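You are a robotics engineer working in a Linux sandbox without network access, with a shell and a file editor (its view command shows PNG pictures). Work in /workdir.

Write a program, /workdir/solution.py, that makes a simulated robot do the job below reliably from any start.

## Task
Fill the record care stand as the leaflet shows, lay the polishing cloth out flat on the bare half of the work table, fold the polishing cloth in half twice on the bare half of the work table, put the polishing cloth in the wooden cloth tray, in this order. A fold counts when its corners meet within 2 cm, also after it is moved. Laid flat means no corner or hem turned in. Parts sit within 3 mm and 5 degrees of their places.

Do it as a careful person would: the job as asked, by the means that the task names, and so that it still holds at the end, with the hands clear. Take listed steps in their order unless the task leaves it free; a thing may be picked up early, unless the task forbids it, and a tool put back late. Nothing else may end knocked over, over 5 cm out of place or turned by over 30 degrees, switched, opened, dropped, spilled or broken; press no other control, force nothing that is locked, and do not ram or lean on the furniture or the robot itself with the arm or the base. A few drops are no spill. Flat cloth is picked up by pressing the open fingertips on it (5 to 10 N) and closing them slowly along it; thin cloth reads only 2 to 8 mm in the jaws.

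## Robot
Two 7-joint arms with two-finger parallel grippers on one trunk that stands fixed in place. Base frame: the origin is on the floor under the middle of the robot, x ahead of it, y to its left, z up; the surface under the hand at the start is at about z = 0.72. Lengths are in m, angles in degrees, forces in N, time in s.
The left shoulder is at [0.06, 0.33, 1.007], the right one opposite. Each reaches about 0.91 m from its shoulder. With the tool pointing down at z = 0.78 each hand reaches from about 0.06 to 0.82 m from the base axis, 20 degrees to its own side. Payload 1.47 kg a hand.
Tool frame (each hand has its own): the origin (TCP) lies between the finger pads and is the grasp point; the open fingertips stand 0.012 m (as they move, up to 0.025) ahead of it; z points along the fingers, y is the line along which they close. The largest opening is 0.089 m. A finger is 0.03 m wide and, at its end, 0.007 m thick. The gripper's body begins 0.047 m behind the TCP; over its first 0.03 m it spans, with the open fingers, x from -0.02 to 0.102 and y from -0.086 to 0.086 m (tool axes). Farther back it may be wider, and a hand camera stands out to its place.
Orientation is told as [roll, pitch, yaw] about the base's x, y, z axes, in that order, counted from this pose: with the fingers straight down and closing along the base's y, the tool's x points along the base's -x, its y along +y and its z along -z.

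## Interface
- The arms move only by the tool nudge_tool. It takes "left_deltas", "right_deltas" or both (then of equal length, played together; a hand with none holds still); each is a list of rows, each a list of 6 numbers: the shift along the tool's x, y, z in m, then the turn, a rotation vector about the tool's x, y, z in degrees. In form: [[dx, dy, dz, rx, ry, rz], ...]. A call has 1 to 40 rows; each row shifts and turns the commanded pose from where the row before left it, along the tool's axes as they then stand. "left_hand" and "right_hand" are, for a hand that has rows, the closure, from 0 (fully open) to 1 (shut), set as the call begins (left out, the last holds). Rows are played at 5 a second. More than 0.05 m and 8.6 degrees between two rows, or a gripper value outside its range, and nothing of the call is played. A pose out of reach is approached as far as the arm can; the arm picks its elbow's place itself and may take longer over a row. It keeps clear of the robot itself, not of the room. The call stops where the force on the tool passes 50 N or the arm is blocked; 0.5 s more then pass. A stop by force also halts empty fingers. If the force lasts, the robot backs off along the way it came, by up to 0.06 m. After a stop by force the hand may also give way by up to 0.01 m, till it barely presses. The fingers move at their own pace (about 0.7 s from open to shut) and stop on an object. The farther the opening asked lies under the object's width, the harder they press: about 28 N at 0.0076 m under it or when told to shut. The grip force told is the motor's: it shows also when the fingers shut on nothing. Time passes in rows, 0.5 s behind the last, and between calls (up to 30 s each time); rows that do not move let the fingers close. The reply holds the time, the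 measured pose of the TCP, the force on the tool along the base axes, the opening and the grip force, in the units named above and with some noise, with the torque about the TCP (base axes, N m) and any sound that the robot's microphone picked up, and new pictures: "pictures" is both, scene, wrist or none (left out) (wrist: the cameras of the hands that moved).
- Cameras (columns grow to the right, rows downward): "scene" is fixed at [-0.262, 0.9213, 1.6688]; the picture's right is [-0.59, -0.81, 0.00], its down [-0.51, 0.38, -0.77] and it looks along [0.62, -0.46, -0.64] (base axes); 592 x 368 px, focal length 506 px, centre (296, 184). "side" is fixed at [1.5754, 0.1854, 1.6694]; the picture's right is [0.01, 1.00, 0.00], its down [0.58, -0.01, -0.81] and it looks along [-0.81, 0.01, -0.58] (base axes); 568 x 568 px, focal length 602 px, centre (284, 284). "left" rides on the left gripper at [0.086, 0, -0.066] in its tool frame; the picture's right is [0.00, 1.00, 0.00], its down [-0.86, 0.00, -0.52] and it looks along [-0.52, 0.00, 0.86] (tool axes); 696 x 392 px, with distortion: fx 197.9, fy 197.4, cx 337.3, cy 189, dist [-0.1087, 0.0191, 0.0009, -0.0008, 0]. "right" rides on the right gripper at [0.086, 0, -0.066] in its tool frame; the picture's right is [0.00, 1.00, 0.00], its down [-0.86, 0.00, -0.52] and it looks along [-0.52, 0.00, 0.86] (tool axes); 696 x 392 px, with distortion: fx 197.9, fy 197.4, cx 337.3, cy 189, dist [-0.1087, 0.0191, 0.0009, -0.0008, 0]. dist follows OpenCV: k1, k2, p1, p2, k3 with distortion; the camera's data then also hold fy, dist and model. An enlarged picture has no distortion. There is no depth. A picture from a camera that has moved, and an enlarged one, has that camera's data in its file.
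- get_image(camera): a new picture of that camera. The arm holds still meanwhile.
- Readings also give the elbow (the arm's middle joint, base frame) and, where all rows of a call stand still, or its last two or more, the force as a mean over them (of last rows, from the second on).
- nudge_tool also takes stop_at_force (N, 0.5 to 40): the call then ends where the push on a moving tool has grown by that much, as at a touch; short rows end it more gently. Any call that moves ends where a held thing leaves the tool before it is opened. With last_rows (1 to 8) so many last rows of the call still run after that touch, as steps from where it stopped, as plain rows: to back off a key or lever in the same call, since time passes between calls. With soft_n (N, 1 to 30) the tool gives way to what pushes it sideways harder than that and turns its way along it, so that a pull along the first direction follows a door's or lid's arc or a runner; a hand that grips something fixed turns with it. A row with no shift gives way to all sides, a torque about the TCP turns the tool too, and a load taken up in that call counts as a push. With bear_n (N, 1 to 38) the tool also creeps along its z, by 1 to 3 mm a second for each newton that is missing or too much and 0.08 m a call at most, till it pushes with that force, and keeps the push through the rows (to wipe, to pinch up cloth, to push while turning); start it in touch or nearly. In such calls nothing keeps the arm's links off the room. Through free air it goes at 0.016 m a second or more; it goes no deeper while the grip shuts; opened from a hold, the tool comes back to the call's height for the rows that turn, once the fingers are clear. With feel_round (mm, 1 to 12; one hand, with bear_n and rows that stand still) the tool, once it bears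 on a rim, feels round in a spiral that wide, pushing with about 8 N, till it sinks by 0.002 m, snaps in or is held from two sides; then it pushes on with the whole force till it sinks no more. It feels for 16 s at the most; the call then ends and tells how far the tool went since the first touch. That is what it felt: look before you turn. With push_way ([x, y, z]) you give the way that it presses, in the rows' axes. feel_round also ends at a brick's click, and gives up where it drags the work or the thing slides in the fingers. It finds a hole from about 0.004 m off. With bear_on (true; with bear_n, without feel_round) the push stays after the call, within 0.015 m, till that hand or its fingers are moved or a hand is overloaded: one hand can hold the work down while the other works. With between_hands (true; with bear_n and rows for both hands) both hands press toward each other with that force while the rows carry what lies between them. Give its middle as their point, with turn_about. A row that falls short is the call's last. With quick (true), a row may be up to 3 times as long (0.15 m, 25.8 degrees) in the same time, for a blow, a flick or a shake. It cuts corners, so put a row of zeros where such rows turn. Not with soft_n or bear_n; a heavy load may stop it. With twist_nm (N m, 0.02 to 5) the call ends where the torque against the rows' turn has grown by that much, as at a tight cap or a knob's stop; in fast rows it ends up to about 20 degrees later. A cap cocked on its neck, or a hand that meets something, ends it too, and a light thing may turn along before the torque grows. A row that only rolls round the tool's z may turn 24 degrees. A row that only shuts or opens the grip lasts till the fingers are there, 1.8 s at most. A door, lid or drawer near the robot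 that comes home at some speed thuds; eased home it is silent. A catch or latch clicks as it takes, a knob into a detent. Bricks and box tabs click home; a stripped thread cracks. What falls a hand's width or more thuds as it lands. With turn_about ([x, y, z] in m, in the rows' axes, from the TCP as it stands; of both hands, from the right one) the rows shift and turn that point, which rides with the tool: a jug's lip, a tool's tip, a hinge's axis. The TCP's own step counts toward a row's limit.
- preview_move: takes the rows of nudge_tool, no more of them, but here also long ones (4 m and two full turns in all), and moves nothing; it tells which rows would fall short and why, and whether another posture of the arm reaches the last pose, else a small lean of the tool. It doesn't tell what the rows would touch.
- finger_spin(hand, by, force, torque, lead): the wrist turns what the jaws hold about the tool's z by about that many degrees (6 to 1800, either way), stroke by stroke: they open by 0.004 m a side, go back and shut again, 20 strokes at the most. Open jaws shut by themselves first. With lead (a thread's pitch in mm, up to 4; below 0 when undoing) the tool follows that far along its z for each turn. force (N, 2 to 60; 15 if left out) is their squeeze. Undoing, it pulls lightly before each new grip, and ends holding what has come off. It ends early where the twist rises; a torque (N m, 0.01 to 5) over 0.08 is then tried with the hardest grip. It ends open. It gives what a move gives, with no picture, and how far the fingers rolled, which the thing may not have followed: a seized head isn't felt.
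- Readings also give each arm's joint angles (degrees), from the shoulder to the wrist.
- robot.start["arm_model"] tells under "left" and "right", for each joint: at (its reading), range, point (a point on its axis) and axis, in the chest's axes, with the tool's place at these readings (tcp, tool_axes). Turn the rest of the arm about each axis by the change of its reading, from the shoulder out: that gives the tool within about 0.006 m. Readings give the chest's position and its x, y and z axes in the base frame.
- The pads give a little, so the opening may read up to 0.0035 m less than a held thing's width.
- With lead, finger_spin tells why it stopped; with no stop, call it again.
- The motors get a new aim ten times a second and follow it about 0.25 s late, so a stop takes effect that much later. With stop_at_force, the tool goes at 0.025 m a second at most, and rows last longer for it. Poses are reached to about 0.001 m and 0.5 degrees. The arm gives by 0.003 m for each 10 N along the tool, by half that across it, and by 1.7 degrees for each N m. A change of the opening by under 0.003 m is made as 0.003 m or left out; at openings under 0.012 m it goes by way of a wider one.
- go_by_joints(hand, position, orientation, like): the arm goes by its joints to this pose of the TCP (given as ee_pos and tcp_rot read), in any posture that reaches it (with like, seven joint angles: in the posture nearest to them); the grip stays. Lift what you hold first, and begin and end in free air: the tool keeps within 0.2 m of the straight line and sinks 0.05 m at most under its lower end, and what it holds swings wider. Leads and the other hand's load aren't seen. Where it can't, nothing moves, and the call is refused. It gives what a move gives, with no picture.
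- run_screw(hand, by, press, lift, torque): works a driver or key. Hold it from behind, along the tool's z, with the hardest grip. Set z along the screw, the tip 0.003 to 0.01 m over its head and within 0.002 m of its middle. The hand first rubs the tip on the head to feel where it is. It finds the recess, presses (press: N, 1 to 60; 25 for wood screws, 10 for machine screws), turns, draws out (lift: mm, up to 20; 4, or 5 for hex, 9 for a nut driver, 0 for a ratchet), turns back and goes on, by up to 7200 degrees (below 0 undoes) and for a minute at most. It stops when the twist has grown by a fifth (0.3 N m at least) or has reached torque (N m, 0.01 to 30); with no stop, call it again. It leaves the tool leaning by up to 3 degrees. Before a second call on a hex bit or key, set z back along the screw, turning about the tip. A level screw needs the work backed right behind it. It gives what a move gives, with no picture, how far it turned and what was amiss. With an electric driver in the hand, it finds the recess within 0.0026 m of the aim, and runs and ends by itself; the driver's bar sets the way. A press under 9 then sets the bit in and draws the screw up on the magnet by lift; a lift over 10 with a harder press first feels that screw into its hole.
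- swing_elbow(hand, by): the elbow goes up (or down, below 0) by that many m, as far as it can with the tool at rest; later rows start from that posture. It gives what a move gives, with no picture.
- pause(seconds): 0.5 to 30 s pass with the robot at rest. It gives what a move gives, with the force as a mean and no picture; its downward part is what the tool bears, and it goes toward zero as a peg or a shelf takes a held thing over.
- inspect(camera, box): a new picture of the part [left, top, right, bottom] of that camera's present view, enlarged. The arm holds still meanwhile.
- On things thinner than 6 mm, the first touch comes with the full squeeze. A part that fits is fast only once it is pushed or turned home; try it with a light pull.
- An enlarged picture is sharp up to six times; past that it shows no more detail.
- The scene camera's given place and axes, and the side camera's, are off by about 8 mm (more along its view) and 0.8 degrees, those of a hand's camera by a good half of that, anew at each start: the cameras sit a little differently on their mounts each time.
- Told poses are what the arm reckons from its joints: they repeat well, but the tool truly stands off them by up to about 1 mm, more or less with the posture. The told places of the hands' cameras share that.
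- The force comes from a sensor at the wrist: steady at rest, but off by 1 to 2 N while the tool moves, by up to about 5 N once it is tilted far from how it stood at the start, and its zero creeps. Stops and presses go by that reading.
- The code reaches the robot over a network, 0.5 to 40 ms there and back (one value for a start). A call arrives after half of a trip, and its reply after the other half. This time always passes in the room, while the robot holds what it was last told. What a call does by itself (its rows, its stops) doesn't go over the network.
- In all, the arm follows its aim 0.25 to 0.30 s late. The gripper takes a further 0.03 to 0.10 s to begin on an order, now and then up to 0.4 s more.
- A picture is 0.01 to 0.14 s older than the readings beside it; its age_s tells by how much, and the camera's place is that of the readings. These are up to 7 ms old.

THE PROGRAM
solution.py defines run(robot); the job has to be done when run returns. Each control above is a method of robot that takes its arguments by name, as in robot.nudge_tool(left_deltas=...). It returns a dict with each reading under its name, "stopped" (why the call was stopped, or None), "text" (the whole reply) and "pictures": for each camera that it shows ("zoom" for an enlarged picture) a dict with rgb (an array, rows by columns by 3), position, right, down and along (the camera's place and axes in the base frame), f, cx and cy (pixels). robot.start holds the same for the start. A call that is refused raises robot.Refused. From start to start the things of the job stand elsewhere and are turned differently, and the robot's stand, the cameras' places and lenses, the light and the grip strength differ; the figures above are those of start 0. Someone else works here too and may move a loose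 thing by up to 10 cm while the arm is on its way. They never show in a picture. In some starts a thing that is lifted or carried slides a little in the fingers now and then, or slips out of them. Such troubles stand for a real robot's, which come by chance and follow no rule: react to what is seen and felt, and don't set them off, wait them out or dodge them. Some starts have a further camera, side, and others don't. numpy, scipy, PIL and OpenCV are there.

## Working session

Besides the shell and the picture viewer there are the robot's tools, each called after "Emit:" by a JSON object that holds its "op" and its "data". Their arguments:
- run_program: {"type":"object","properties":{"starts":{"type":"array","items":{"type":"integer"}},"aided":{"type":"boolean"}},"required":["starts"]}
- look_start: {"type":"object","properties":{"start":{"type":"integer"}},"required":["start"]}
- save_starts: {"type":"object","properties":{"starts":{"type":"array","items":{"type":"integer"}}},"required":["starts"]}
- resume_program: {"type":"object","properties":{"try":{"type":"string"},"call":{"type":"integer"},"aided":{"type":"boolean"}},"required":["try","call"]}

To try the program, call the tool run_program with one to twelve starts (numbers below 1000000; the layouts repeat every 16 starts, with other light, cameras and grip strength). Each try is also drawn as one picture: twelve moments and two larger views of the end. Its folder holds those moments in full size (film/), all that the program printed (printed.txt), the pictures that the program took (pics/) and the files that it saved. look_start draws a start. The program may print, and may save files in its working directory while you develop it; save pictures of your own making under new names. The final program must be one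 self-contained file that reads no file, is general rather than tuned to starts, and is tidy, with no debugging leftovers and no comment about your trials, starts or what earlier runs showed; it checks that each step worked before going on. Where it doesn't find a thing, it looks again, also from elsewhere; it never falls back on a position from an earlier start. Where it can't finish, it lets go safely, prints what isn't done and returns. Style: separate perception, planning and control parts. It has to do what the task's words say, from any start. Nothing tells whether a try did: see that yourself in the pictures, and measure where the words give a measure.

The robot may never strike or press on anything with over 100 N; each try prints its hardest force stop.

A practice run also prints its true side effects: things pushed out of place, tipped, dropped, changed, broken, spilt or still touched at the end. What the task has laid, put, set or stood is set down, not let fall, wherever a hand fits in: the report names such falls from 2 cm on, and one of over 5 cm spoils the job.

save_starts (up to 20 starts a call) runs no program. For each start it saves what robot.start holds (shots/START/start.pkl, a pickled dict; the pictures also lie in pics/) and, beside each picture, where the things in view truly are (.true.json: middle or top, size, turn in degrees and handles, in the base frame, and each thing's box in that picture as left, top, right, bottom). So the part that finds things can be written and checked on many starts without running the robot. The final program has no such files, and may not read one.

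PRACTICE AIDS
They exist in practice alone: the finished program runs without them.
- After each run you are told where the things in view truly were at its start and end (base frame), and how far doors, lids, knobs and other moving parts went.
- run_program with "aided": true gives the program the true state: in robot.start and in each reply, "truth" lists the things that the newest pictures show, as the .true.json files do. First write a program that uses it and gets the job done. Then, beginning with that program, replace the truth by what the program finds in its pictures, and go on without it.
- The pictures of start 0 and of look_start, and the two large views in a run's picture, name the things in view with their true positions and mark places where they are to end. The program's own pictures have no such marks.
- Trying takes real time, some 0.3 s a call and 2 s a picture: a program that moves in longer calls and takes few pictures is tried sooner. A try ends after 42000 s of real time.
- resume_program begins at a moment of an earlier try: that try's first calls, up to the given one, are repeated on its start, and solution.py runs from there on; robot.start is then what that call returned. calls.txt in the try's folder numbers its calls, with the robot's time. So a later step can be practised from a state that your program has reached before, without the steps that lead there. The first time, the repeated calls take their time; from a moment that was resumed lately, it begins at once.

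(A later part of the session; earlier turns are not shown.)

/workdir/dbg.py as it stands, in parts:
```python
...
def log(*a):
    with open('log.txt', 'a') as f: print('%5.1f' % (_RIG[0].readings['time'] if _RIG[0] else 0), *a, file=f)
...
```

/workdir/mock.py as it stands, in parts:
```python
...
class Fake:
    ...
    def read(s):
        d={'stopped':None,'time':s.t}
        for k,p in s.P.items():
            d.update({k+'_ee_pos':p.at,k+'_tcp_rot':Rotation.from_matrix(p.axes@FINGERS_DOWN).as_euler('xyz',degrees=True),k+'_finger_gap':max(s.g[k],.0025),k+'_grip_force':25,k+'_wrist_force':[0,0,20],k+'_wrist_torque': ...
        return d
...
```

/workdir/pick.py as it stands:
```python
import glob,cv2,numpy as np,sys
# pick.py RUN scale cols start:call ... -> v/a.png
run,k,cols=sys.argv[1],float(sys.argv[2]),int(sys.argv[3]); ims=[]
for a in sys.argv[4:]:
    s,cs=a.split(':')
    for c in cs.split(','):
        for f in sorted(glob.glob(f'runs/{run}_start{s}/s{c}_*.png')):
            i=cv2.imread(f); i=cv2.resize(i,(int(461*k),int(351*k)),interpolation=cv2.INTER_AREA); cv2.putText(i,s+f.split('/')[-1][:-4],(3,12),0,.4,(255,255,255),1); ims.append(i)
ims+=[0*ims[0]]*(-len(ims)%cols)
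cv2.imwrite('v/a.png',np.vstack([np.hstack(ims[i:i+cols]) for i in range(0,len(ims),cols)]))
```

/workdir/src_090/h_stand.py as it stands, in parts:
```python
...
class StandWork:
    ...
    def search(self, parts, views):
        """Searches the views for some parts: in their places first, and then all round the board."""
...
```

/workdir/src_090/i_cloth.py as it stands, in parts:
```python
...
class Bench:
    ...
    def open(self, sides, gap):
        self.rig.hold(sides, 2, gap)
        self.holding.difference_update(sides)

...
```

```bash
cd /workdir && python sq.py 090; grep -h "SEEN" runs/090_start5/log.txt | cut -c1-230
```

```text
090_start1 [17:21] out [34:40] spr [59:71] [63:72] NEAR [96:98] smooth [116:100] F1 [135:52 f1 m322] shift [143:51 f1 m319] F2 !slip [177:46 f1 m307] loosen out lay_out [198:21] out [215:23] lay_out [221:22] out [240:27] spr [267:43] spr [291:50]  real 6799
090_start18 [17:21] out [33:37] spr [54:61] spr [76:39] out [96:65] spr [117:74] [121:74] NEAR [155:98] smooth [175:100] F1 [195:51 f1 m317] shift [203:51 f1 m315] F2 !slip [238:46 f1 m302] loosen out lay_out [257:25]  real 5595
090_start25 [17:21] out [32:35] spr [56:76] [60:76] NEAR [94:100] F1 [114:51 f1 m320] shift [122:51 f1 m318] F2 !slip [155:47 f1 m307] loosen out lay_out [175:24] out [201:24] out [218:33] spr [244:27] spr [266:32]  real 6013
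090_start27 [17:21] out [33:33] spr [58:67] [62:68] NEAR [93:98] smooth [112:100] F1 [132:51 f1 m316] shift [140:51 f1 m314] F2 !slip [175:47 f1 m302] loosen out lay_out [194:24] out !nothing [217:25] out [237:38] spr [259:43] spr !short [268:44]  real 5940
090_start29 [17:21] out [34:41] spr [59:79] [63:79] NEAR [97:96] smooth [116:98] F1 [134:52 f1 m314] shift [142:50 f1 m312] F2 [174:25 f2 m21] settle [190:25 f2 m17] shift [199:26 f2 m17] put_away [215:26 f2 m15] INTRAY  real 4782
090_start3 [17:21] out !nothing [39:23] out [58:38] spr [83:57] [87:58] NEAR [120:98] smooth [140:99] F1 [160:50 f1 m317] shift [169:50 f1 m316] loosen out lay_out [188:25] out [205:29] spr [225:62] [229:61] NEAR [263:88] smooth [284:92]  real 5819
090_start30 [17:21] out [36:40] spr [62:74] [66:75] NEAR [98:100] smooth [118:100] F1 [138:52 f1 m317] shift [146:51 f1 m316] F2 [178:26 f2 m20] settle [194:26 f2 m16] shift [203:26 f2 m16] put_away [219:26 f2 m11] INTRAY  real 4767
090_start32 [17:21] out [36:31] spr [61:42] spr [86:35] out [105:42] spr [125:62] [129:63] NEAR [160:85] NEAR [193:84] turn_over [210:70] NEAR [243:87] NEAR [276:85]  real 6773
090_start4 [17:21] out [32:33] spr [51:76] [55:77] NEAR [89:97] smooth [110:99] F1 [129:52 f1 m318] shift [137:51 f1 m316] F2 !slip [172:47 f1 m305] loosen out lay_out [191:25] out [209:35] spr [230:40] spr [252:67] NEAR [285:92]  real 6065
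090_start5 [17:21] out [35:37] spr [56:66] [60:66] NEAR [94:100] smooth [114:100] NEAR [145:100] smooth [165:99] turn_over [182:85] NEAR [216:100] smooth [235:99] NEAR [267:100] smooth [288:99]  real 5640
090_start7 [17:21] out [34:39] spr [59:81] [63:83] NEAR [97:99] F1 [117:53 f1 m317] shift [126:50 f1 m314] F2 !slip [162:48 f1 m311] loosen out lay_out [183:21] out [202:41] spr [225:53] spr !nothing [245:53] out [263:31] spr [285:56] spr [310:46]  real 6684
090_start8 [17:21] out [36:41] spr [57:80] [61:80] NEAR [94:100] smooth [114:100] F1 [133:51 f1 m319] shift [142:51 f1 m318] F2 !slip [175:45 f1 m301] loosen out lay_out [194:20] out [212:38] spr [236:95] [240:96] pull [249:94] smooth [270:98]  real 5648
 34.6   SEEN f0 area 0.20 [128.  141.8] -12.7 sides [133.  -5. -14. 178.] [257. 123. 167. 267.] corners [142.  -4. 185. 276.] faults [168.9  39.8 198.3 275.6] hem None []
111.4   SEEN f0 area 0.68 [274.8  11.7] -8.9 sides [-3. -2. 72.  3.] [ 12.  53. 113. 100.] corners [  2.  73. 120.  16.] faults [  6.3  97.  119.6  17.8] hem (-11, 273) []
168.9   SEEN f0 area 1.00 [181.2   1.4] 0.6 sides [-4. -2. -5. -2.] [2. 3. 6. 3.] corners [ 1. 15.  4.  5.] faults [ 3.5 15.3  5.1  4.9] hem (0, 277) ['lift']
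203.2   SEEN f0 area 1.01 [175.4  -1.9] -0.5 sides [-3. -2. -6. -3.] [3. 1. 4. 2.] corners [ 1. 14. -3.  6.] faults [ 3.3 14.1  4.7  5.8] hem (-1, 276) ['lift', 'smooth']
258.3   SEEN f0 area 1.01 [181.   2.] 0.5 sides [-3. -2. -7. -3.] [4. 3. 7. 2.] corners [ 1. 15. -2.  6.] faults [ 2.3 15.4  6.1  6.4] hem (0, 276) ['lift', 'smooth', 'lift']
292.7   SEEN f0 area 1.01 [175.8  -2. ] -0.5 sides [-3. -2. -5. -3.] [2. 1. 4. 1.] corners [ 1. 14. -3.  5.] faults [ 2.6 13.9  4.2  5.4] hem (-1, 275) ['lift', 'smooth', 'lift', 'smooth']
326.4   SEEN f0 area 0.86 [146.5   6.2] -1.3 sides [45. -3. -5. -3.] [51. 38.  2. 26.] corners [56. -1.  3. 46.] faults [56.3  4.3  4.5 48.4] hem (0, 278) ['lift', 'smooth', 'lift', 'smooth', 'turn']
389.3   SEEN f0 area 1.01 [183.   -3.2] 0.5 sides [-5. -3. -3. -2.] [4. 2. 0. 1.] corners [17.  1.  4.  1.] faults [16.6  3.   3.8  3.7] hem (1, 273) ['lift', 'smooth', 'lift', 'smooth', 'turn', 'lift']
423.1   SEEN f0 area 1.01 [175.3  -2.5] -0.2 sides [-5. -4. -4. -3.] [ 4.  2. -1.  0.] corners [16. -2.  0.  0.] faults [16.1  2.9  1.8  3.9] hem (1, 273) ['lift', 'smooth', 'lift', 'smooth', 'turn', 'lift', 'smooth']
479.1   SEEN f0 area 1.01 [183.3  -4.8] 0.3 sides [-5. -3. -4. -3.] [ 4.  2. -1.  2.] corners [16. -2.  1.  0.] faults [16.   2.1  3.5  4.2] hem (1, 274) ['lift', 'smooth', 'lift', 'smooth', 'turn', 'lift', 'smooth', 'lift']
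514.7   SEEN f0 area 1.01 [176.2  -2.4] -0.5 sides [-5. -3. -3. -2.] [ 3.  3. -1.  1.] corners [16. -2. -0.  2.] faults [15.8  2.4  3.5  3.9] hem (0, 273) ['lift', 'smooth', 'lift', 'smooth', 'turn', 'lift', 'smooth', 'lift', 'smo
```

```bash
cd /workdir && python pick.py 090 1.0 4 '5:094,114,182,216' '32:160,193,243,276' '3:160,169,263,284'; grep -h -A1 "SEEN" runs/090_start3/log.txt | cut -c1-230 | sed -n 10,20p;  grep -h -A1 "SEEN" runs/090_start5/log.txt | grep TRUE | cut -c1-200
```

```text
208.0   SEEN f0 area 0.99 [176.6  -0.4] 1.0 sides [-3. -2. -6. -3.] [ 3.  4.  4. 20.] corners [ 1.  8. 22.  4.] faults [ 3.6  7.8 22.3  5.3] hem (1, 278) ['lift']
208.0   TRUE [[24, -162, 4], [19, 153, 1], [330, 141, 4], [340, -146, 1]] open 0.98 top 15 sides [316. 315. 311. 287.] MEET 439
--
243.0   SEEN f0 area 1.01 [167.    3.9] -0.6 sides [-2. -3. -4. -3.] [ 2. -1.  2.  0.] corners [ 1.  3. -2.  3.] faults [3.6 4.1 3.8 3.3] hem (-1, 276) ['lift', 'smooth']
243.0   TRUE [[9, -153, 3], [12, 161, 1], [328, 162, 1], [326, -151, 1]] open 0.99 top 7 sides [317. 314. 316. 313.] MEET 448
--
279.9   SEEN f1 area 0.51 [95.8 -0.1] -0.1 sides [-3. -2. -3. -2.] [ 2. -0.  2. -1.] corners [3. 0. 1. 2.] excess [2.  2.9]
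279.9   TRUE [[19, -158, 4], [18, 155, 4], [18, 159, 3], [19, -153, 3]] open 0.5 top 6 sides [  5. 313.   4. 312.] MEET 317
--
299.7   SEEN f1 area 0.49 [175.  -36.6] -81.2 sides [-3. -0. -9. -1.] [ 8. 13.  3.  2.] corners [ 9. 15.  3.  3.] excess [-0.1 -6.4]
299.7   TRUE [[8, 7, 3], [315, 63, 5], [319, 64, 4], [13, 7, 2]] open 0.5 top 17 sides [  5. 312.   4. 311.] MEET 316
 34.6   TRUE [[203, 2, 1], [265, -43, 5], [179, 63, 1], [78, 45, 1]] open 0.21 top 73 sides [132.  77. 137. 103.] MEET 207
111.4   TRUE [[97, -121, 1], [158, 185, 2], [240, 153, 2], [264, -145, 17]] open 0.66 top 26 sides [169. 312.  88. 299.] MEET 347
168.9   TRUE [[26, -159, 1], [26, 155, 1], [341, 156, 1], [319, -135, 1]] open 1.0 top 13 sides [295. 314. 315. 292.] MEET 445
203.2   TRUE [[18, -159, 1], [23, 154, 1], [336, 157, 1], [312, -142, 1]] open 1.0 top 9 sides [295. 313. 313. 300.] MEET 448
258.3   TRUE [[26, -158, 1], [28, 156, 1], [341, 162, 1], [320, -134, 1]] open 1.0 top 10 sides [296. 314. 313. 297.] MEET 449
292.7   TRUE [[18, -159, 1], [23, 154, 1], [337, 156, 1], [314, -141, 1]] open 0.99 top 9 sides [297. 313. 314. 298.] MEET 448
326.4   TRUE [[256, -155, 2], [261, 157, 2], [38, 169, 1], [54, -134, 12]] open 0.85 top 12 sides [203. 312. 223. 304.] MEET 391
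389.3   TRUE [[344, -159, 1], [338, 151, 1], [24, 153, 1], [45, -145, 13]] open 1.0 top 13 sides [299. 310. 314. 300.] MEET 447
423.1   TRUE [[334, -163, 1], [333, 154, 1], [17, 155, 1], [34, -143, 13]] open 0.99 top 13 sides [300. 317. 316. 300.] MEET 449
479.1   TRUE [[343, -162, 1], [341, 153, 1], [25, 152, 1], [44, -148, 14]] open 1.0 top 14 sides [299. 315. 316. 302.] MEET 447
514.7   TRUE [[334, -164, 1], [335, 154, 1], [20, 156, 1], [34, -144, 13]] open 0.99 top 13 sides [300. 318. 315. 302.] MEET 448
```

View /workdir/v/a.png

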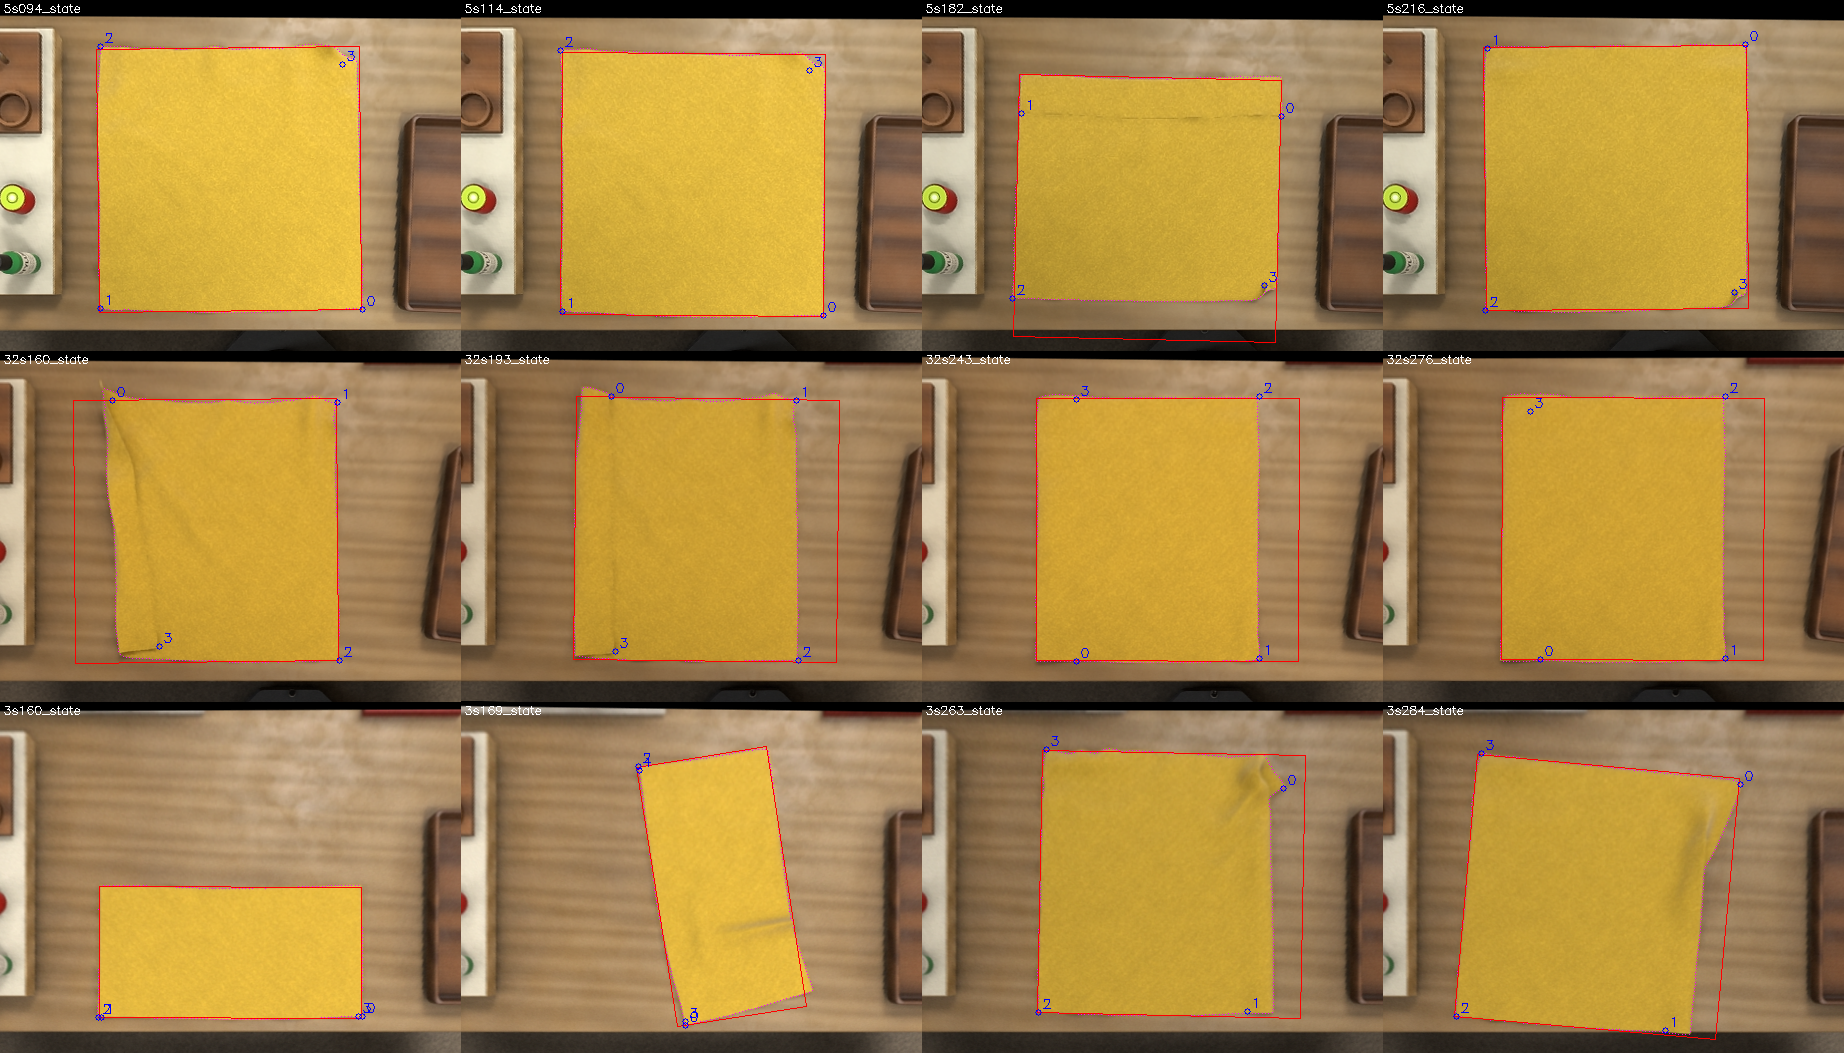

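```bash
cd /workdir && cp solution.py solution_090.py && cat > solution.py <<'E'
import time
def run(robot):
    t=time.time()
    for i in range(4): robot.get_image(camera='scene')
    print('real', round(t)%10000, round(time.time())%10000)
E
```

```text
(no output)
```

Emit:
{"op": "run_program", "data": {"starts": [1], "aided": true}}

```text
start 1: the program ran to its end; ended at 0 s after 4 calls; force stops 0; side effects: none; picture: runs/091_start1/film.png
truly, at the start (base frame, m): record wash bottle middle [0.63, 0.465, 0.8], turned -90.0 degrees; stylus fluid vial middle [0.55, 0.285, 0.78], turned -90.0 degrees; record weight middle [0.625, 0.38, 0.766], turned -90.0 degrees; single adaptor middle [0.548, 0.346, 0.754], turned -90.0 degrees; velvet record brush middle [0.547, 0.446, 0.763], turned -86.0 degrees; bubble level middle [0.62, 0.295, 0.757], turned -90.0 degrees; polishing cloth middle [0.654, 0.084, 0.742], its own corners [[0.674, 0.063, 0.721], [0.736, 0.018, 0.725], [0.65, 0.124, 0.721], [0.548, 0.106, 0.721]], 21% lying open; bare half of the work table top [0.75, 0.31, 0.72], turned -90.0 degrees; tray top [0.616, -0.298, 0.725], turned -94.0 degrees; cream care board middle [0.665, 0.38, 0.734], turned -90.0 degrees; record care stand middle [0.75, 0.38, 0.76], turned -90.0 degrees; wooden cloth tray middle [0.616, -0.298, 0.731], turned -94.0 degrees
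truly, at the end (base frame, m): record wash bottle middle [0.63, 0.465, 0.8], turned -90.0 degrees; stylus fluid vial middle [0.55, 0.285, 0.78], turned -90.0 degrees; record weight middle [0.625, 0.38, 0.766], turned -90.0 degrees; single adaptor middle [0.548, 0.346, 0.754], turned -90.0 degrees; velvet record brush middle [0.547, 0.446, 0.763], turned -86.0 degrees; bubble level middle [0.62, 0.295, 0.757], turned -90.0 degrees; polishing cloth middle [0.654, 0.084, 0.742], its own corners [[0.674, 0.063, 0.721], [0.736, 0.018, 0.725], [0.65, 0.124, 0.721], [0.548, 0.106, 0.721]], 21% lying open; bare half of the work table top [0.75, 0.31, 0.72], turned -90.0 degrees; tray top [0.616, -0.298, 0.725], turned -94.0 degrees; cream care board middle [0.665, 0.38, 0.734], turned -90.0 degrees; record care stand middle [0.75, 0.38, 0.76], turned -90.0 degrees; wooden cloth tray middle [0.616, -0.298, 0.731], turned -94.0 degrees
real 241 244
```

Emit:
{"op": "run_program", "data": {"starts": [3], "aided": true}}

```text
start 3: the program ran to its end; ended at 0 s after 4 calls; force stops 0; side effects: none; picture: runs/092_start3/film.png
truly, at the start (base frame, m): record wash bottle middle [0.63, 0.565, 0.8], turned -90.0 degrees; stylus fluid vial middle [0.55, 0.385, 0.78], turned -90.0 degrees; record weight middle [0.625, 0.48, 0.766], turned -90.0 degrees; single adaptor middle [0.548, 0.446, 0.754], turned -90.0 degrees; velvet record brush middle [0.547, 0.546, 0.763], turned -86.0 degrees; bubble level middle [0.62, 0.395, 0.757], turned -90.0 degrees; polishing cloth middle [0.654, 0.184, 0.742], its own corners [[0.674, 0.163, 0.721], [0.736, 0.118, 0.725], [0.65, 0.224, 0.721], [0.549, 0.206, 0.721]], 21% lying open; bare half of the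 work table top [0.75, 0.41, 0.72], turned -90.0 degrees; tray top [0.617, -0.22, 0.725], turned -90.0 degrees; wooden cloth tray middle [0.617, -0.22, 0.731], turned -90.0 degrees; cream care board middle [0.665, 0.48, 0.734], turned -90.0 degrees
truly, at the end (base frame, m): record wash bottle middle [0.63, 0.565, 0.8], turned -90.0 degrees; stylus fluid vial middle [0.55, 0.385, 0.78], turned -90.0 degrees; record weight middle [0.625, 0.48, 0.766], turned -90.0 degrees; single adaptor middle [0.548, 0.446, 0.754], turned -90.0 degrees; velvet record brush middle [0.547, 0.546, 0.763], turned -86.0 degrees; bubble level middle [0.62, 0.395, 0.757], turned -90.0 degrees; polishing cloth middle [0.654, 0.184, 0.742], its own corners [[0.674, 0.163, 0.721], [0.736, 0.118, 0.725], [0.65, 0.224, 0.721], [0.549, 0.206, 0.721]], 21% lying open; bare half of the work table top [0.75, 0.41, 0.72], turned -90.0 degrees; tray top [0.617, -0.22, 0.725], turned -90.0 degrees; wooden cloth tray middle [0.617, -0.22, 0.731], turned -90.0 degrees; cream care board middle [0.665, 0.48, 0.734], turned -90.0 degrees
real 328 332
```

```bash
cd /workdir && cp solution_090.py solution.py && for s in 29 30; do echo == $s; grep -n "" runs/090_start$s/log.txt | awk '/> fold_first/{p=1} p' | grep -E "TRUE|GAPS|TENT|SEEN| > " | cut -d: -f2- | cut -c1-190; done
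```

```text
== 29
222.7 > fold_first
257.1   SEEN f1 area 0.51 [94.7 -1. ] 0.2 sides [-3. -4. -4. -3.] [2. 1. 2. 0.] corners [3. 2. 2. 3.] excess [3.3 5.2]
257.1   TRUE [[18, 156, 1], [19, 151, 2], [21, -158, 14], [20, -157, 1]] open 0.52 top 14 sides [313.   5. 309.  13.] MEET 314
257.1 > shift
276.5   SEEN f1 area 0.50 [173.7 -41.8] -87.5 sides [-3. -3. -3. -2.] [3. 2. 3. 1.] corners [4. 3. 2. 5.] excess [2.2 2.8]
276.5   TRUE [[327, 41, 1], [322, 40, 2], [16, 25, 14], [16, 25, 1]] open 0.5 top 14 sides [311.   5. 307.  13.] MEET 312
276.5 > fold_second
296.5   GAPS ridge [(45.6, 0), (3.2, 12)] 
298.5   TENT LEN 310 line [173.7 -41.8   0. ]
298.5   TRUE [[323, 24, 1], [318, 24, 2], [21, 9, 14], [21, 9, 1]] open 0.47 top 38 sides [302.   5. 298.  13.] MEET 303
312.4   GAPS pinched [(4.1, 28), (3.2, 12)] LEN 244
312.4   TRUE [[294, 34, 1], [284, 34, 2], [55, 30, 14], [55, 30, 1]] open 0.4 top 38 sides [239.  10. 229.  13.] MEET 239
335.4   SEEN f2 area 0.26 [ 98.3 -82.9] -2.5 sides [-3. -4. -3. -2.] [1. 3. 0. 2.] corners [-2.  2.  3.  3.] excess [4.6 0.7]
335.4   TRUE [[25, -3, 1], [41, -3, 1], [27, -5, 16], [25, -6, 2]] open 0.25 top 16 sides [ 3. 16. 21. 14.] MEET 21
335.4 > settle
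350.3   GAPS taken [(0.0, 23), (3.6, 27)] 
350.3   TRUE [[31, -4, 2], [47, -3, 1], [36, -4, 15], [31, -7, 2]] open 0.24 top 21 sides [ 3. 16. 18. 14.] MEET 18
361.3   SEEN f2 area 0.26 [196.  -85.1] 0.0 sides [-3. -3. -5. -3.] [-2.  0. -2.  1.] corners [-1. -1.  2.  2.] excess [5.7 1.5]
361.3   TRUE [[118, -8, 2], [132, -8, 1], [123, -9, 15], [118, -11, 3]] open 0.25 top 15 sides [ 3. 14. 17. 13.] MEET 17
361.3 > shift
380.8   SEEN f2 area 0.26 [ 134.9 -103.9] -87.4 sides [-3. -3. -4. -2.] [-2.  0. -2.  0.] corners [-1.  2. -2.  3.] excess [5.5 3.2]
380.8   TRUE [[211, -22, 2], [212, -36, 1], [211, -28, 16], [208, -23, 3]] open 0.26 top 16 sides [ 3. 14. 17. 14.] MEET 17
380.8 > put_away
397.3   GAPS taken [(0.0, 22), (3.2, 28)] 
397.3   TRUE [[211, -31, 2], [213, -45, 1], [211, -37, 16], [208, -32, 3]] open 0.25 top 18 sides [ 3. 14. 17. 14.] MEET 17
412.1   SEEN f2 area 0.26 [ 142.6 -335. ] -86.3 sides [-5. -2. -4. -2.] [-1.  1. -2.  1.] corners [-1.  3. -1.  2.] excess [6.5 2.1]
412.1   TRUE [[217, -253, 7], [216, -258, 6], [216, -255, 21], [214, -252, 8]] open 0.26 top 21 sides [ 3.  5. 15. 13.] MEET 15
412.1   > INTRAY
412.1   TRUE [[217, -253, 7], [216, -258, 6], [216, -255, 21], [214, -252, 8]] open 0.26 top 21 sides [ 3.  5. 15. 13.] MEET 15
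== 30
220.9 > fold_first
258.7   SEEN f1 area 0.51 [94.6 -0.3] 0.1 sides [-3. -3. -3. -3.] [ 2. -0.  2. -1.] corners [2. 2. 1. 3.] excess [2.3 2.9]
258.7   TRUE [[19, -157, 10], [19, 155, 2], [17, 160, 1], [20, -155, 7]] open 0.52 top 10 sides [  4. 312.   5. 315.] MEET 317
258.7 > shift
278.4   SEEN f1 area 0.50 [174.6 -40.5] -87.1 sides [-3. -3. -3. -2.] [2. 2. 3. 1.] corners [2. 3. 2. 3.] excess [1.9 2.8]
278.4   TRUE [[14, 28, 11], [324, 42, 2], [329, 45, 1], [15, 27, 6]] open 0.51 top 11 sides [  5. 310.   6. 315.] MEET 316
278.4 > fold_second
298.7   GAPS ridge [(46.0, 0), (3.6, 7)] 
300.7   TENT LEN 304 line [174.6 -40.5   0. ]
300.7   TRUE [[19, 12, 11], [320, 26, 2], [325, 28, 1], [20, 11, 7]] open 0.47 top 35 sides [  4. 301.   5. 306.] MEET 307
313.7   GAPS pinched [(6.5, 21), (3.6, 7)] LEN 238
313.7   TRUE [[52, 33, 11], [288, 39, 2], [296, 41, 1], [53, 31, 6]] open 0.4 top 35 sides [  5. 236.   8. 243.] MEET 244
336.7   SEEN f2 area 0.26 [ 94.8 -84.2] -3.5 sides [-3. -5. -3. -3.] [-0.  2. -1.  1.] corners [-3.  1.  2.  0.] excess [4.2 3.4]
336.7   TRUE [[22, -1, 11], [39, -1, 1], [21, 0, 1], [22, -5, 7]] open 0.26 top 18 sides [ 6. 20. 18.  8.] MEET 20
336.7 > settle
352.0   GAPS taken [(0.0, 22), (3.6, 27)] 
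352.0   TRUE [[32, -2, 10], [47, -1, 1], [29, -1, 1], [30, -5, 7]] open 0.25 top 25 sides [ 5. 18. 18.  7.] MEET 18
363.5   SEEN f2 area 0.26 [193.3 -85.7] -2.9 sides [-4. -3. -5. -3.] [-2.  2. -2.  2.] corners [ 1. -1.  2. -0.] excess [5.9 2.1]
363.5   TRUE [[120, -4, 10], [133, -3, 1], [118, -3, 1], [118, -7, 6]] open 0.26 top 15 sides [ 5. 16. 15.  6.] MEET 16
363.5 > shift
383.1   SEEN f2 area 0.26 [ 177.3 -113.1] -96.4 sides [-3. -3. -4. -3.] [-1.  1. -2.  2.] corners [-0.  3. -4.  1.] excess [5.1 4.1]
383.1   TRUE [[264, -45, 11], [264, -57, 1], [265, -42, 1], [260, -43, 7]] open 0.26 top 15 sides [ 6. 16. 15.  8.] MEET 16
383.1 > put_away
399.3   GAPS taken [(0.0, 21), (3.2, 27)] 
399.3   TRUE [[263, -55, 10], [263, -67, 1], [264, -52, 1], [260, -53, 7]] open 0.25 top 19 sides [ 5. 15. 15.  7.] MEET 16
413.5   SEEN f2 area 0.26 [ 146.1 -337.9] -96.4 sides [-4. -3. -4. -3.] [-2.  1. -2.  1.] corners [-2.  2. -2.  0.] excess [6.3 3.1]
413.5   TRUE [[232, -268, 15], [230, -274, 6], [234, -268, 7], [229, -268, 13]] open 0.26 top 18 sides [ 4. 11.  7.  8.] MEET 11
413.5   > INTRAY
413.5   TRUE [[232, -268, 15], [230, -274, 6], [234, -268, 7], [229, -268, 13]] open 0.26 top 18 sides [ 4. 11.  7.  8.] MEET 11
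```

```bash
cd /workdir && for s in 1 4 7 8 18 25 27; do echo == $s; awk '/> fold_first/{p=1} /> loosen/{p=0} p' runs/090_start$s/log.txt | grep -E "TRUE|GAPS|TENT| > " | sed 's/open.*top/top/; s/sides.*MEET/M/' | cut -c1-150; done
```

```text
== 1
215.3 > fold_first
249.7   TRUE [[21, -163, 7], [17, 150, 1], [20, 159, 1], [22, -154, 6]] top 7 M 322
249.7 > shift
268.9   TRUE [[10, 25, 6], [321, 44, 1], [329, 42, 1], [19, 25, 5]] top 7 M 319
268.9 > fold_second
288.7   GAPS ridge [(45.6, 0), (4.0, 7)] 
290.7   TENT LEN 310 line [174.2 -39.5   0. ]
290.7   TRUE [[15, 8, 7], [319, 29, 1], [327, 25, 1], [23, 9, 6]] top 35 M 313
304.6   GAPS pinched [(12.0, 26), (4.0, 8)] LEN 234
304.6   TRUE [[50, 31, 7], [287, 41, 1], [296, 39, 1], [55, 29, 5]] top 36 M 246
331.9   TRUE [[21, 12, 7], [321, 28, 1], [328, 25, 1], [27, 11, 6]] top 30 M 307
== 4
210.6 > fold_first
245.5   TRUE [[18, 161, 5], [19, 155, 6], [19, -157, 4], [18, -152, 1]] top 6 M 318
245.5 > shift
264.6   TRUE [[330, 42, 6], [324, 41, 6], [14, 26, 5], [19, 27, 1]] top 6 M 316
264.6 > fold_second
286.5   GAPS ridge [(45.9, 0), (3.7, 8)] 
288.5   TENT LEN 302 line [175.2 -42.2   0. ]
288.5   TRUE [[327, 25, 6], [320, 24, 6], [20, 8, 5], [24, 10, 1]] top 36 M 307
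301.0   GAPS pinched [(8.5, 7), (3.7, 8)] LEN 233
301.0   TRUE [[298, 38, 6], [287, 37, 5], [55, 30, 5], [58, 30, 1]] top 36 M 243
326.6   TRUE [[329, 22, 6], [321, 23, 6], [24, 9, 5], [27, 10, 1]] top 29 M 305
== 7
167.5 > fold_first
203.3   TRUE [[19, -161, 4], [18, 153, 2], [17, 156, 1], [19, -158, 3]] top 5 M 317
203.3 > shift
223.3   TRUE [[14, 27, 4], [326, 39, 2], [328, 41, 1], [16, 26, 3]] top 6 M 314
223.3 > fold_second
249.7   GAPS ridge [(45.5, 0), (4.4, 7)] 
251.6   TENT LEN 297 line [175.3 -41.5   0. ]
251.6   TRUE [[20, 14, 4], [323, 22, 2], [327, 23, 1], [22, 13, 3]] top 34 M 307
266.1   GAPS pinched [(3.5, 28), (4.4, 6)] LEN 235
266.1   TRUE [[58, 38, 3], [288, 37, 2], [299, 37, 1], [58, 36, 2]] top 35 M 241
291.4   TRUE [[23, 15, 4], [324, 22, 2], [334, 19, 1], [23, 13, 3]] top 29 M 311
== 8
213.1 > fold_first
248.2   TRUE [[19, -158, 9], [20, 156, 2], [19, 161, 1], [20, -150, 7]] top 9 M 319
248.2 > shift
268.1   TRUE [[13, 26, 9], [324, 42, 2], [330, 44, 1], [21, 25, 6]] top 9 M 318
268.1 > fold_second
287.7   GAPS ridge [(45.6, 0), (2.4, 28)] 
289.7   TENT LEN 299 line [174.1 -41.8   0. ]
289.7   TRUE [[18, 10, 9], [320, 23, 2], [326, 24, 1], [26, 10, 7]] top 35 M 308
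302.9   GAPS pinched [(9.7, 28), (2.4, 28)] LEN 230
302.9   TRUE [[54, 35, 9], [288, 32, 2], [297, 34, 1], [59, 33, 7]] top 36 M 243
328.3   TRUE [[25, 13, 9], [321, 13, 2], [326, 15, 1], [32, 13, 7]] top 32 M 301
== 18
331.3 > fold_first
367.5   TRUE [[20, -157, 2], [20, -155, 1], [19, 160, 1], [22, 151, 13]] top 13 M 317
367.5 > shift
386.9   TRUE [[15, 30, 1], [17, 30, 1], [330, 45, 1], [321, 40, 13]] top 13 M 315
386.9 > fold_second
408.1   GAPS ridge [(46.0, 0), (4.4, 6)] 
410.1   TENT LEN 300 line [175.5 -40.9   0. ]
410.1   TRUE [[19, 12, 2], [20, 12, 1], [327, 27, 1], [318, 24, 13]] top 36 M 308
424.3   GAPS pinched [(7.2, 25), (4.0, 6)] LEN 232
424.3   TRUE [[55, 33, 2], [55, 32, 1], [298, 40, 1], [277, 39, 13]] top 37 M 243
449.9   TRUE [[24, 14, 2], [25, 13, 1], [326, 26, 1], [309, 28, 13]] top 29 M 302
== 25
169.1 > fold_first
205.7   TRUE [[18, -160, 7], [21, 154, 2], [19, 160, 1], [18, -156, 1]] top 7 M 320
205.7 > shift
224.7   TRUE [[10, 26, 6], [322, 43, 2], [327, 45, 1], [14, 26, 1]] top 6 M 318
224.7 > fold_second
244.6   GAPS ridge [(45.5, 0), (3.5, 6)] 
246.5   TENT LEN 305 line [173.5 -40.1   0. ]
246.5   TRUE [[16, 9, 6], [320, 27, 2], [325, 28, 1], [19, 10, 1]] top 37 M 310
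260.8   GAPS pinched [(8.4, 8), (3.5, 6)] LEN 235
260.8   TRUE [[50, 31, 7], [288, 41, 2], [294, 43, 1], [51, 30, 1]] top 37 M 244
286.3   TRUE [[19, 10, 7], [320, 25, 2], [326, 26, 1], [20, 10, 1]] top 30 M 307
== 27
216.9 > fold_first
253.8   TRUE [[19, -159, 3], [19, 154, 2], [18, 157, 1], [19, -156, 3]] top 5 M 316
253.8 > shift
273.2   TRUE [[12, 30, 3], [323, 45, 2], [326, 46, 1], [14, 29, 2]] top 6 M 314
273.2 > fold_second
297.6   GAPS ridge [(46.4, 0), (3.2, 10)] 
299.5   TENT LEN 300 line [175.5 -39.1   0. ]
299.5   TRUE [[17, 13, 3], [320, 29, 2], [323, 30, 1], [19, 12, 2]] top 33 M 306
316.4   GAPS pinched [(8.0, 10), (3.2, 10)] LEN 235
316.4   TRUE [[54, 39, 3], [286, 46, 3], [295, 45, 1], [54, 37, 2]] top 35 M 241
342.7   TRUE [[21, 16, 4], [315, 33, 3], [323, 31, 1], [22, 15, 3]] top 29 M 302
```

```bash
cd /workdir && cat > sh.py <<'E'
import glob,re,sys,numpy as np,ast
for d in sorted(glob.glob('runs/0[89]*')):
    try: L=open(d+'/log.txt').read().split('\n')
    except: continue
    last=None; pend=None; hist=[]
    for l in L:
        m=re.search(r'TRUE (\[\[.*\]\]) open ([\d.]+)',l)
        if m:
            k=np.array(ast.literal_eval(m.group(1)),float); o=float(m.group(2))
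            if pend is not None:
                p=pend; pend=None
                nr=np.argmin(p[:,0]+p[:,1]); fl=np.argmax(p[:,0]+p[:,1]); nl=np.argmin(p[:,0]-p[:,1]); fr=np.argmax(p[:,0]-p[:,1])
                D=lambda q:(np.linalg.norm(q[0,:2]-q[2,:2]),np.linalg.norm(q[1,:2]-q[3,:2]))
                print(d[5:],'order nr,nl,fl,fr',nr,nl,fl,fr,'diag nr-fl minus other %.1f'%(np.linalg.norm(p[nr,:2]-p[fl,:2])-np.linalg.norm(p[nl,:2]-p[fr,:2])),'02-13 %.1f'%(D(p)[0]-D(p)[1]),' top-bottom: right',(k[nr]-k[fr])[:2],'left',(k[nl]-k[fl])[:2])
            last=k
        if '> fold_first' in l: pend=last
E
python sh.py
```

```text
083_start25 order nr,nl,fl,fr 0 1 2 3 diag nr-fl minus other 9.1 02-13 9.1  top-bottom: right [-1. -2.] left [ 0. -3.]
083_start29 order nr,nl,fl,fr 0 1 2 3 diag nr-fl minus other 17.7 02-13 17.7  top-bottom: right [-2. -4.] left [10. -6.]
083_start3 order nr,nl,fl,fr 0 1 2 3 diag nr-fl minus other 3.4 02-13 3.4  top-bottom: right [ 0. -2.] left [ 1. -3.]
083_start30 order nr,nl,fl,fr 0 1 2 3 diag nr-fl minus other 8.5 02-13 8.5  top-bottom: right [-3. -2.] left [ 6. -3.]
083_start32 order nr,nl,fl,fr 0 1 2 3 diag nr-fl minus other 1.4 02-13 1.4  top-bottom: right [ 0. -1.] left [-1. -1.]
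085_start1 order nr,nl,fl,fr 3 0 1 2 diag nr-fl minus other 1.4 02-13 -1.4  top-bottom: right [-2.  2.] left [0. 5.]
085_start13 order nr,nl,fl,fr 0 1 2 3 diag nr-fl minus other 17.1 02-13 17.1  top-bottom: right [-4. -9.] left [ 0. -4.]
085_start25 order nr,nl,fl,fr 0 1 2 3 diag nr-fl minus other 9.2 02-13 9.2  top-bottom: right [-2. -6.] left [ 1. -7.]
085_start27 order nr,nl,fl,fr 3 0 1 2 diag nr-fl minus other -6.8 02-13 6.8  top-bottom: right [-2.  4.] left [1. 5.]
085_start32 order nr,nl,fl,fr 0 1 2 3 diag nr-fl minus other 0.5 02-13 0.5  top-bottom: right [ 0. -4.] left [-6.  0.]
086_start32 order nr,nl,fl,fr 0 1 2 3 diag nr-fl minus other 12.7 02-13 12.7  top-bottom: right [ 0. -7.] left [-4. -8.]
086_start7 order nr,nl,fl,fr 0 1 2 3 diag nr-fl minus other 8.5 02-13 8.5  top-bottom: right [ 0. -6.] left [ 1. -5.]
087_start18 order nr,nl,fl,fr 2 3 0 1 diag nr-fl minus other 3.5 02-13 3.5  top-bottom: right [ 0. -3.] left [ 0. -7.]
087_start29 order nr,nl,fl,fr 0 1 2 3 diag nr-fl minus other 7.8 02-13 7.8  top-bottom: right [ 1. -5.] left [ 1. -7.]
087_start32 order nr,nl,fl,fr 0 1 2 3 diag nr-fl minus other 2.1 02-13 2.1  top-bottom: right [-2. -5.] left [ 0. -2.]
087_start32 order nr,nl,fl,fr 0 1 2 3 diag nr-fl minus other 7.8 02-13 7.8  top-bottom: right [ 0. -7.] left [ 1. -5.]
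090_start1 order nr,nl,fl,fr 0 1 2 3 diag nr-fl minus other 10.0 02-13 10.0  top-bottom: right [-1. -9.] left [-3. -9.]
090_start18 order nr,nl,fl,fr 0 3 2 1 diag nr-fl minus other 11.4 02-13 11.4  top-bottom: right [ 0. -2.] left [ 3. -9.]
090_start25 order nr,nl,fl,fr 0 1 2 3 diag nr-fl minus other 9.9 02-13 9.9  top-bottom: right [ 0. -4.] left [ 2. -6.]
090_start27 order nr,nl,fl,fr 0 1 2 3 diag nr-fl minus other 7.1 02-13 7.1  top-bottom: right [ 0. -3.] left [ 1. -3.]
090_start29 order nr,nl,fl,fr 2 1 0 3 diag nr-fl minus other 9.2 02-13 9.2  top-bottom: right [ 1. -1.] left [ 1. -5.]
090_start3 order nr,nl,fl,fr 0 1 2 3 diag nr-fl minus other 5.7 02-13 5.7  top-bottom: right [ 0. -5.] left [ 0. -4.]
090_start30 order nr,nl,fl,fr 0 1 2 3 diag nr-fl minus other 5.0 02-13 5.0  top-bottom: right [-1. -2.] left [ 2. -5.]
090_start4 order nr,nl,fl,fr 2 1 0 3 diag nr-fl minus other 7.7 02-13 7.7  top-bottom: right [ 1. -5.] left [ 1. -6.]
090_start7 order nr,nl,fl,fr 0 1 2 3 diag nr-fl minus other 10.6 02-13 10.6  top-bottom: right [ 0. -3.] left [ 1. -3.]
090_start8 order nr,nl,fl,fr 0 1 2 3 diag nr-fl minus other 8.5 02-13 8.5  top-bottom: right [-1. -8.] left [ 1. -5.]
```

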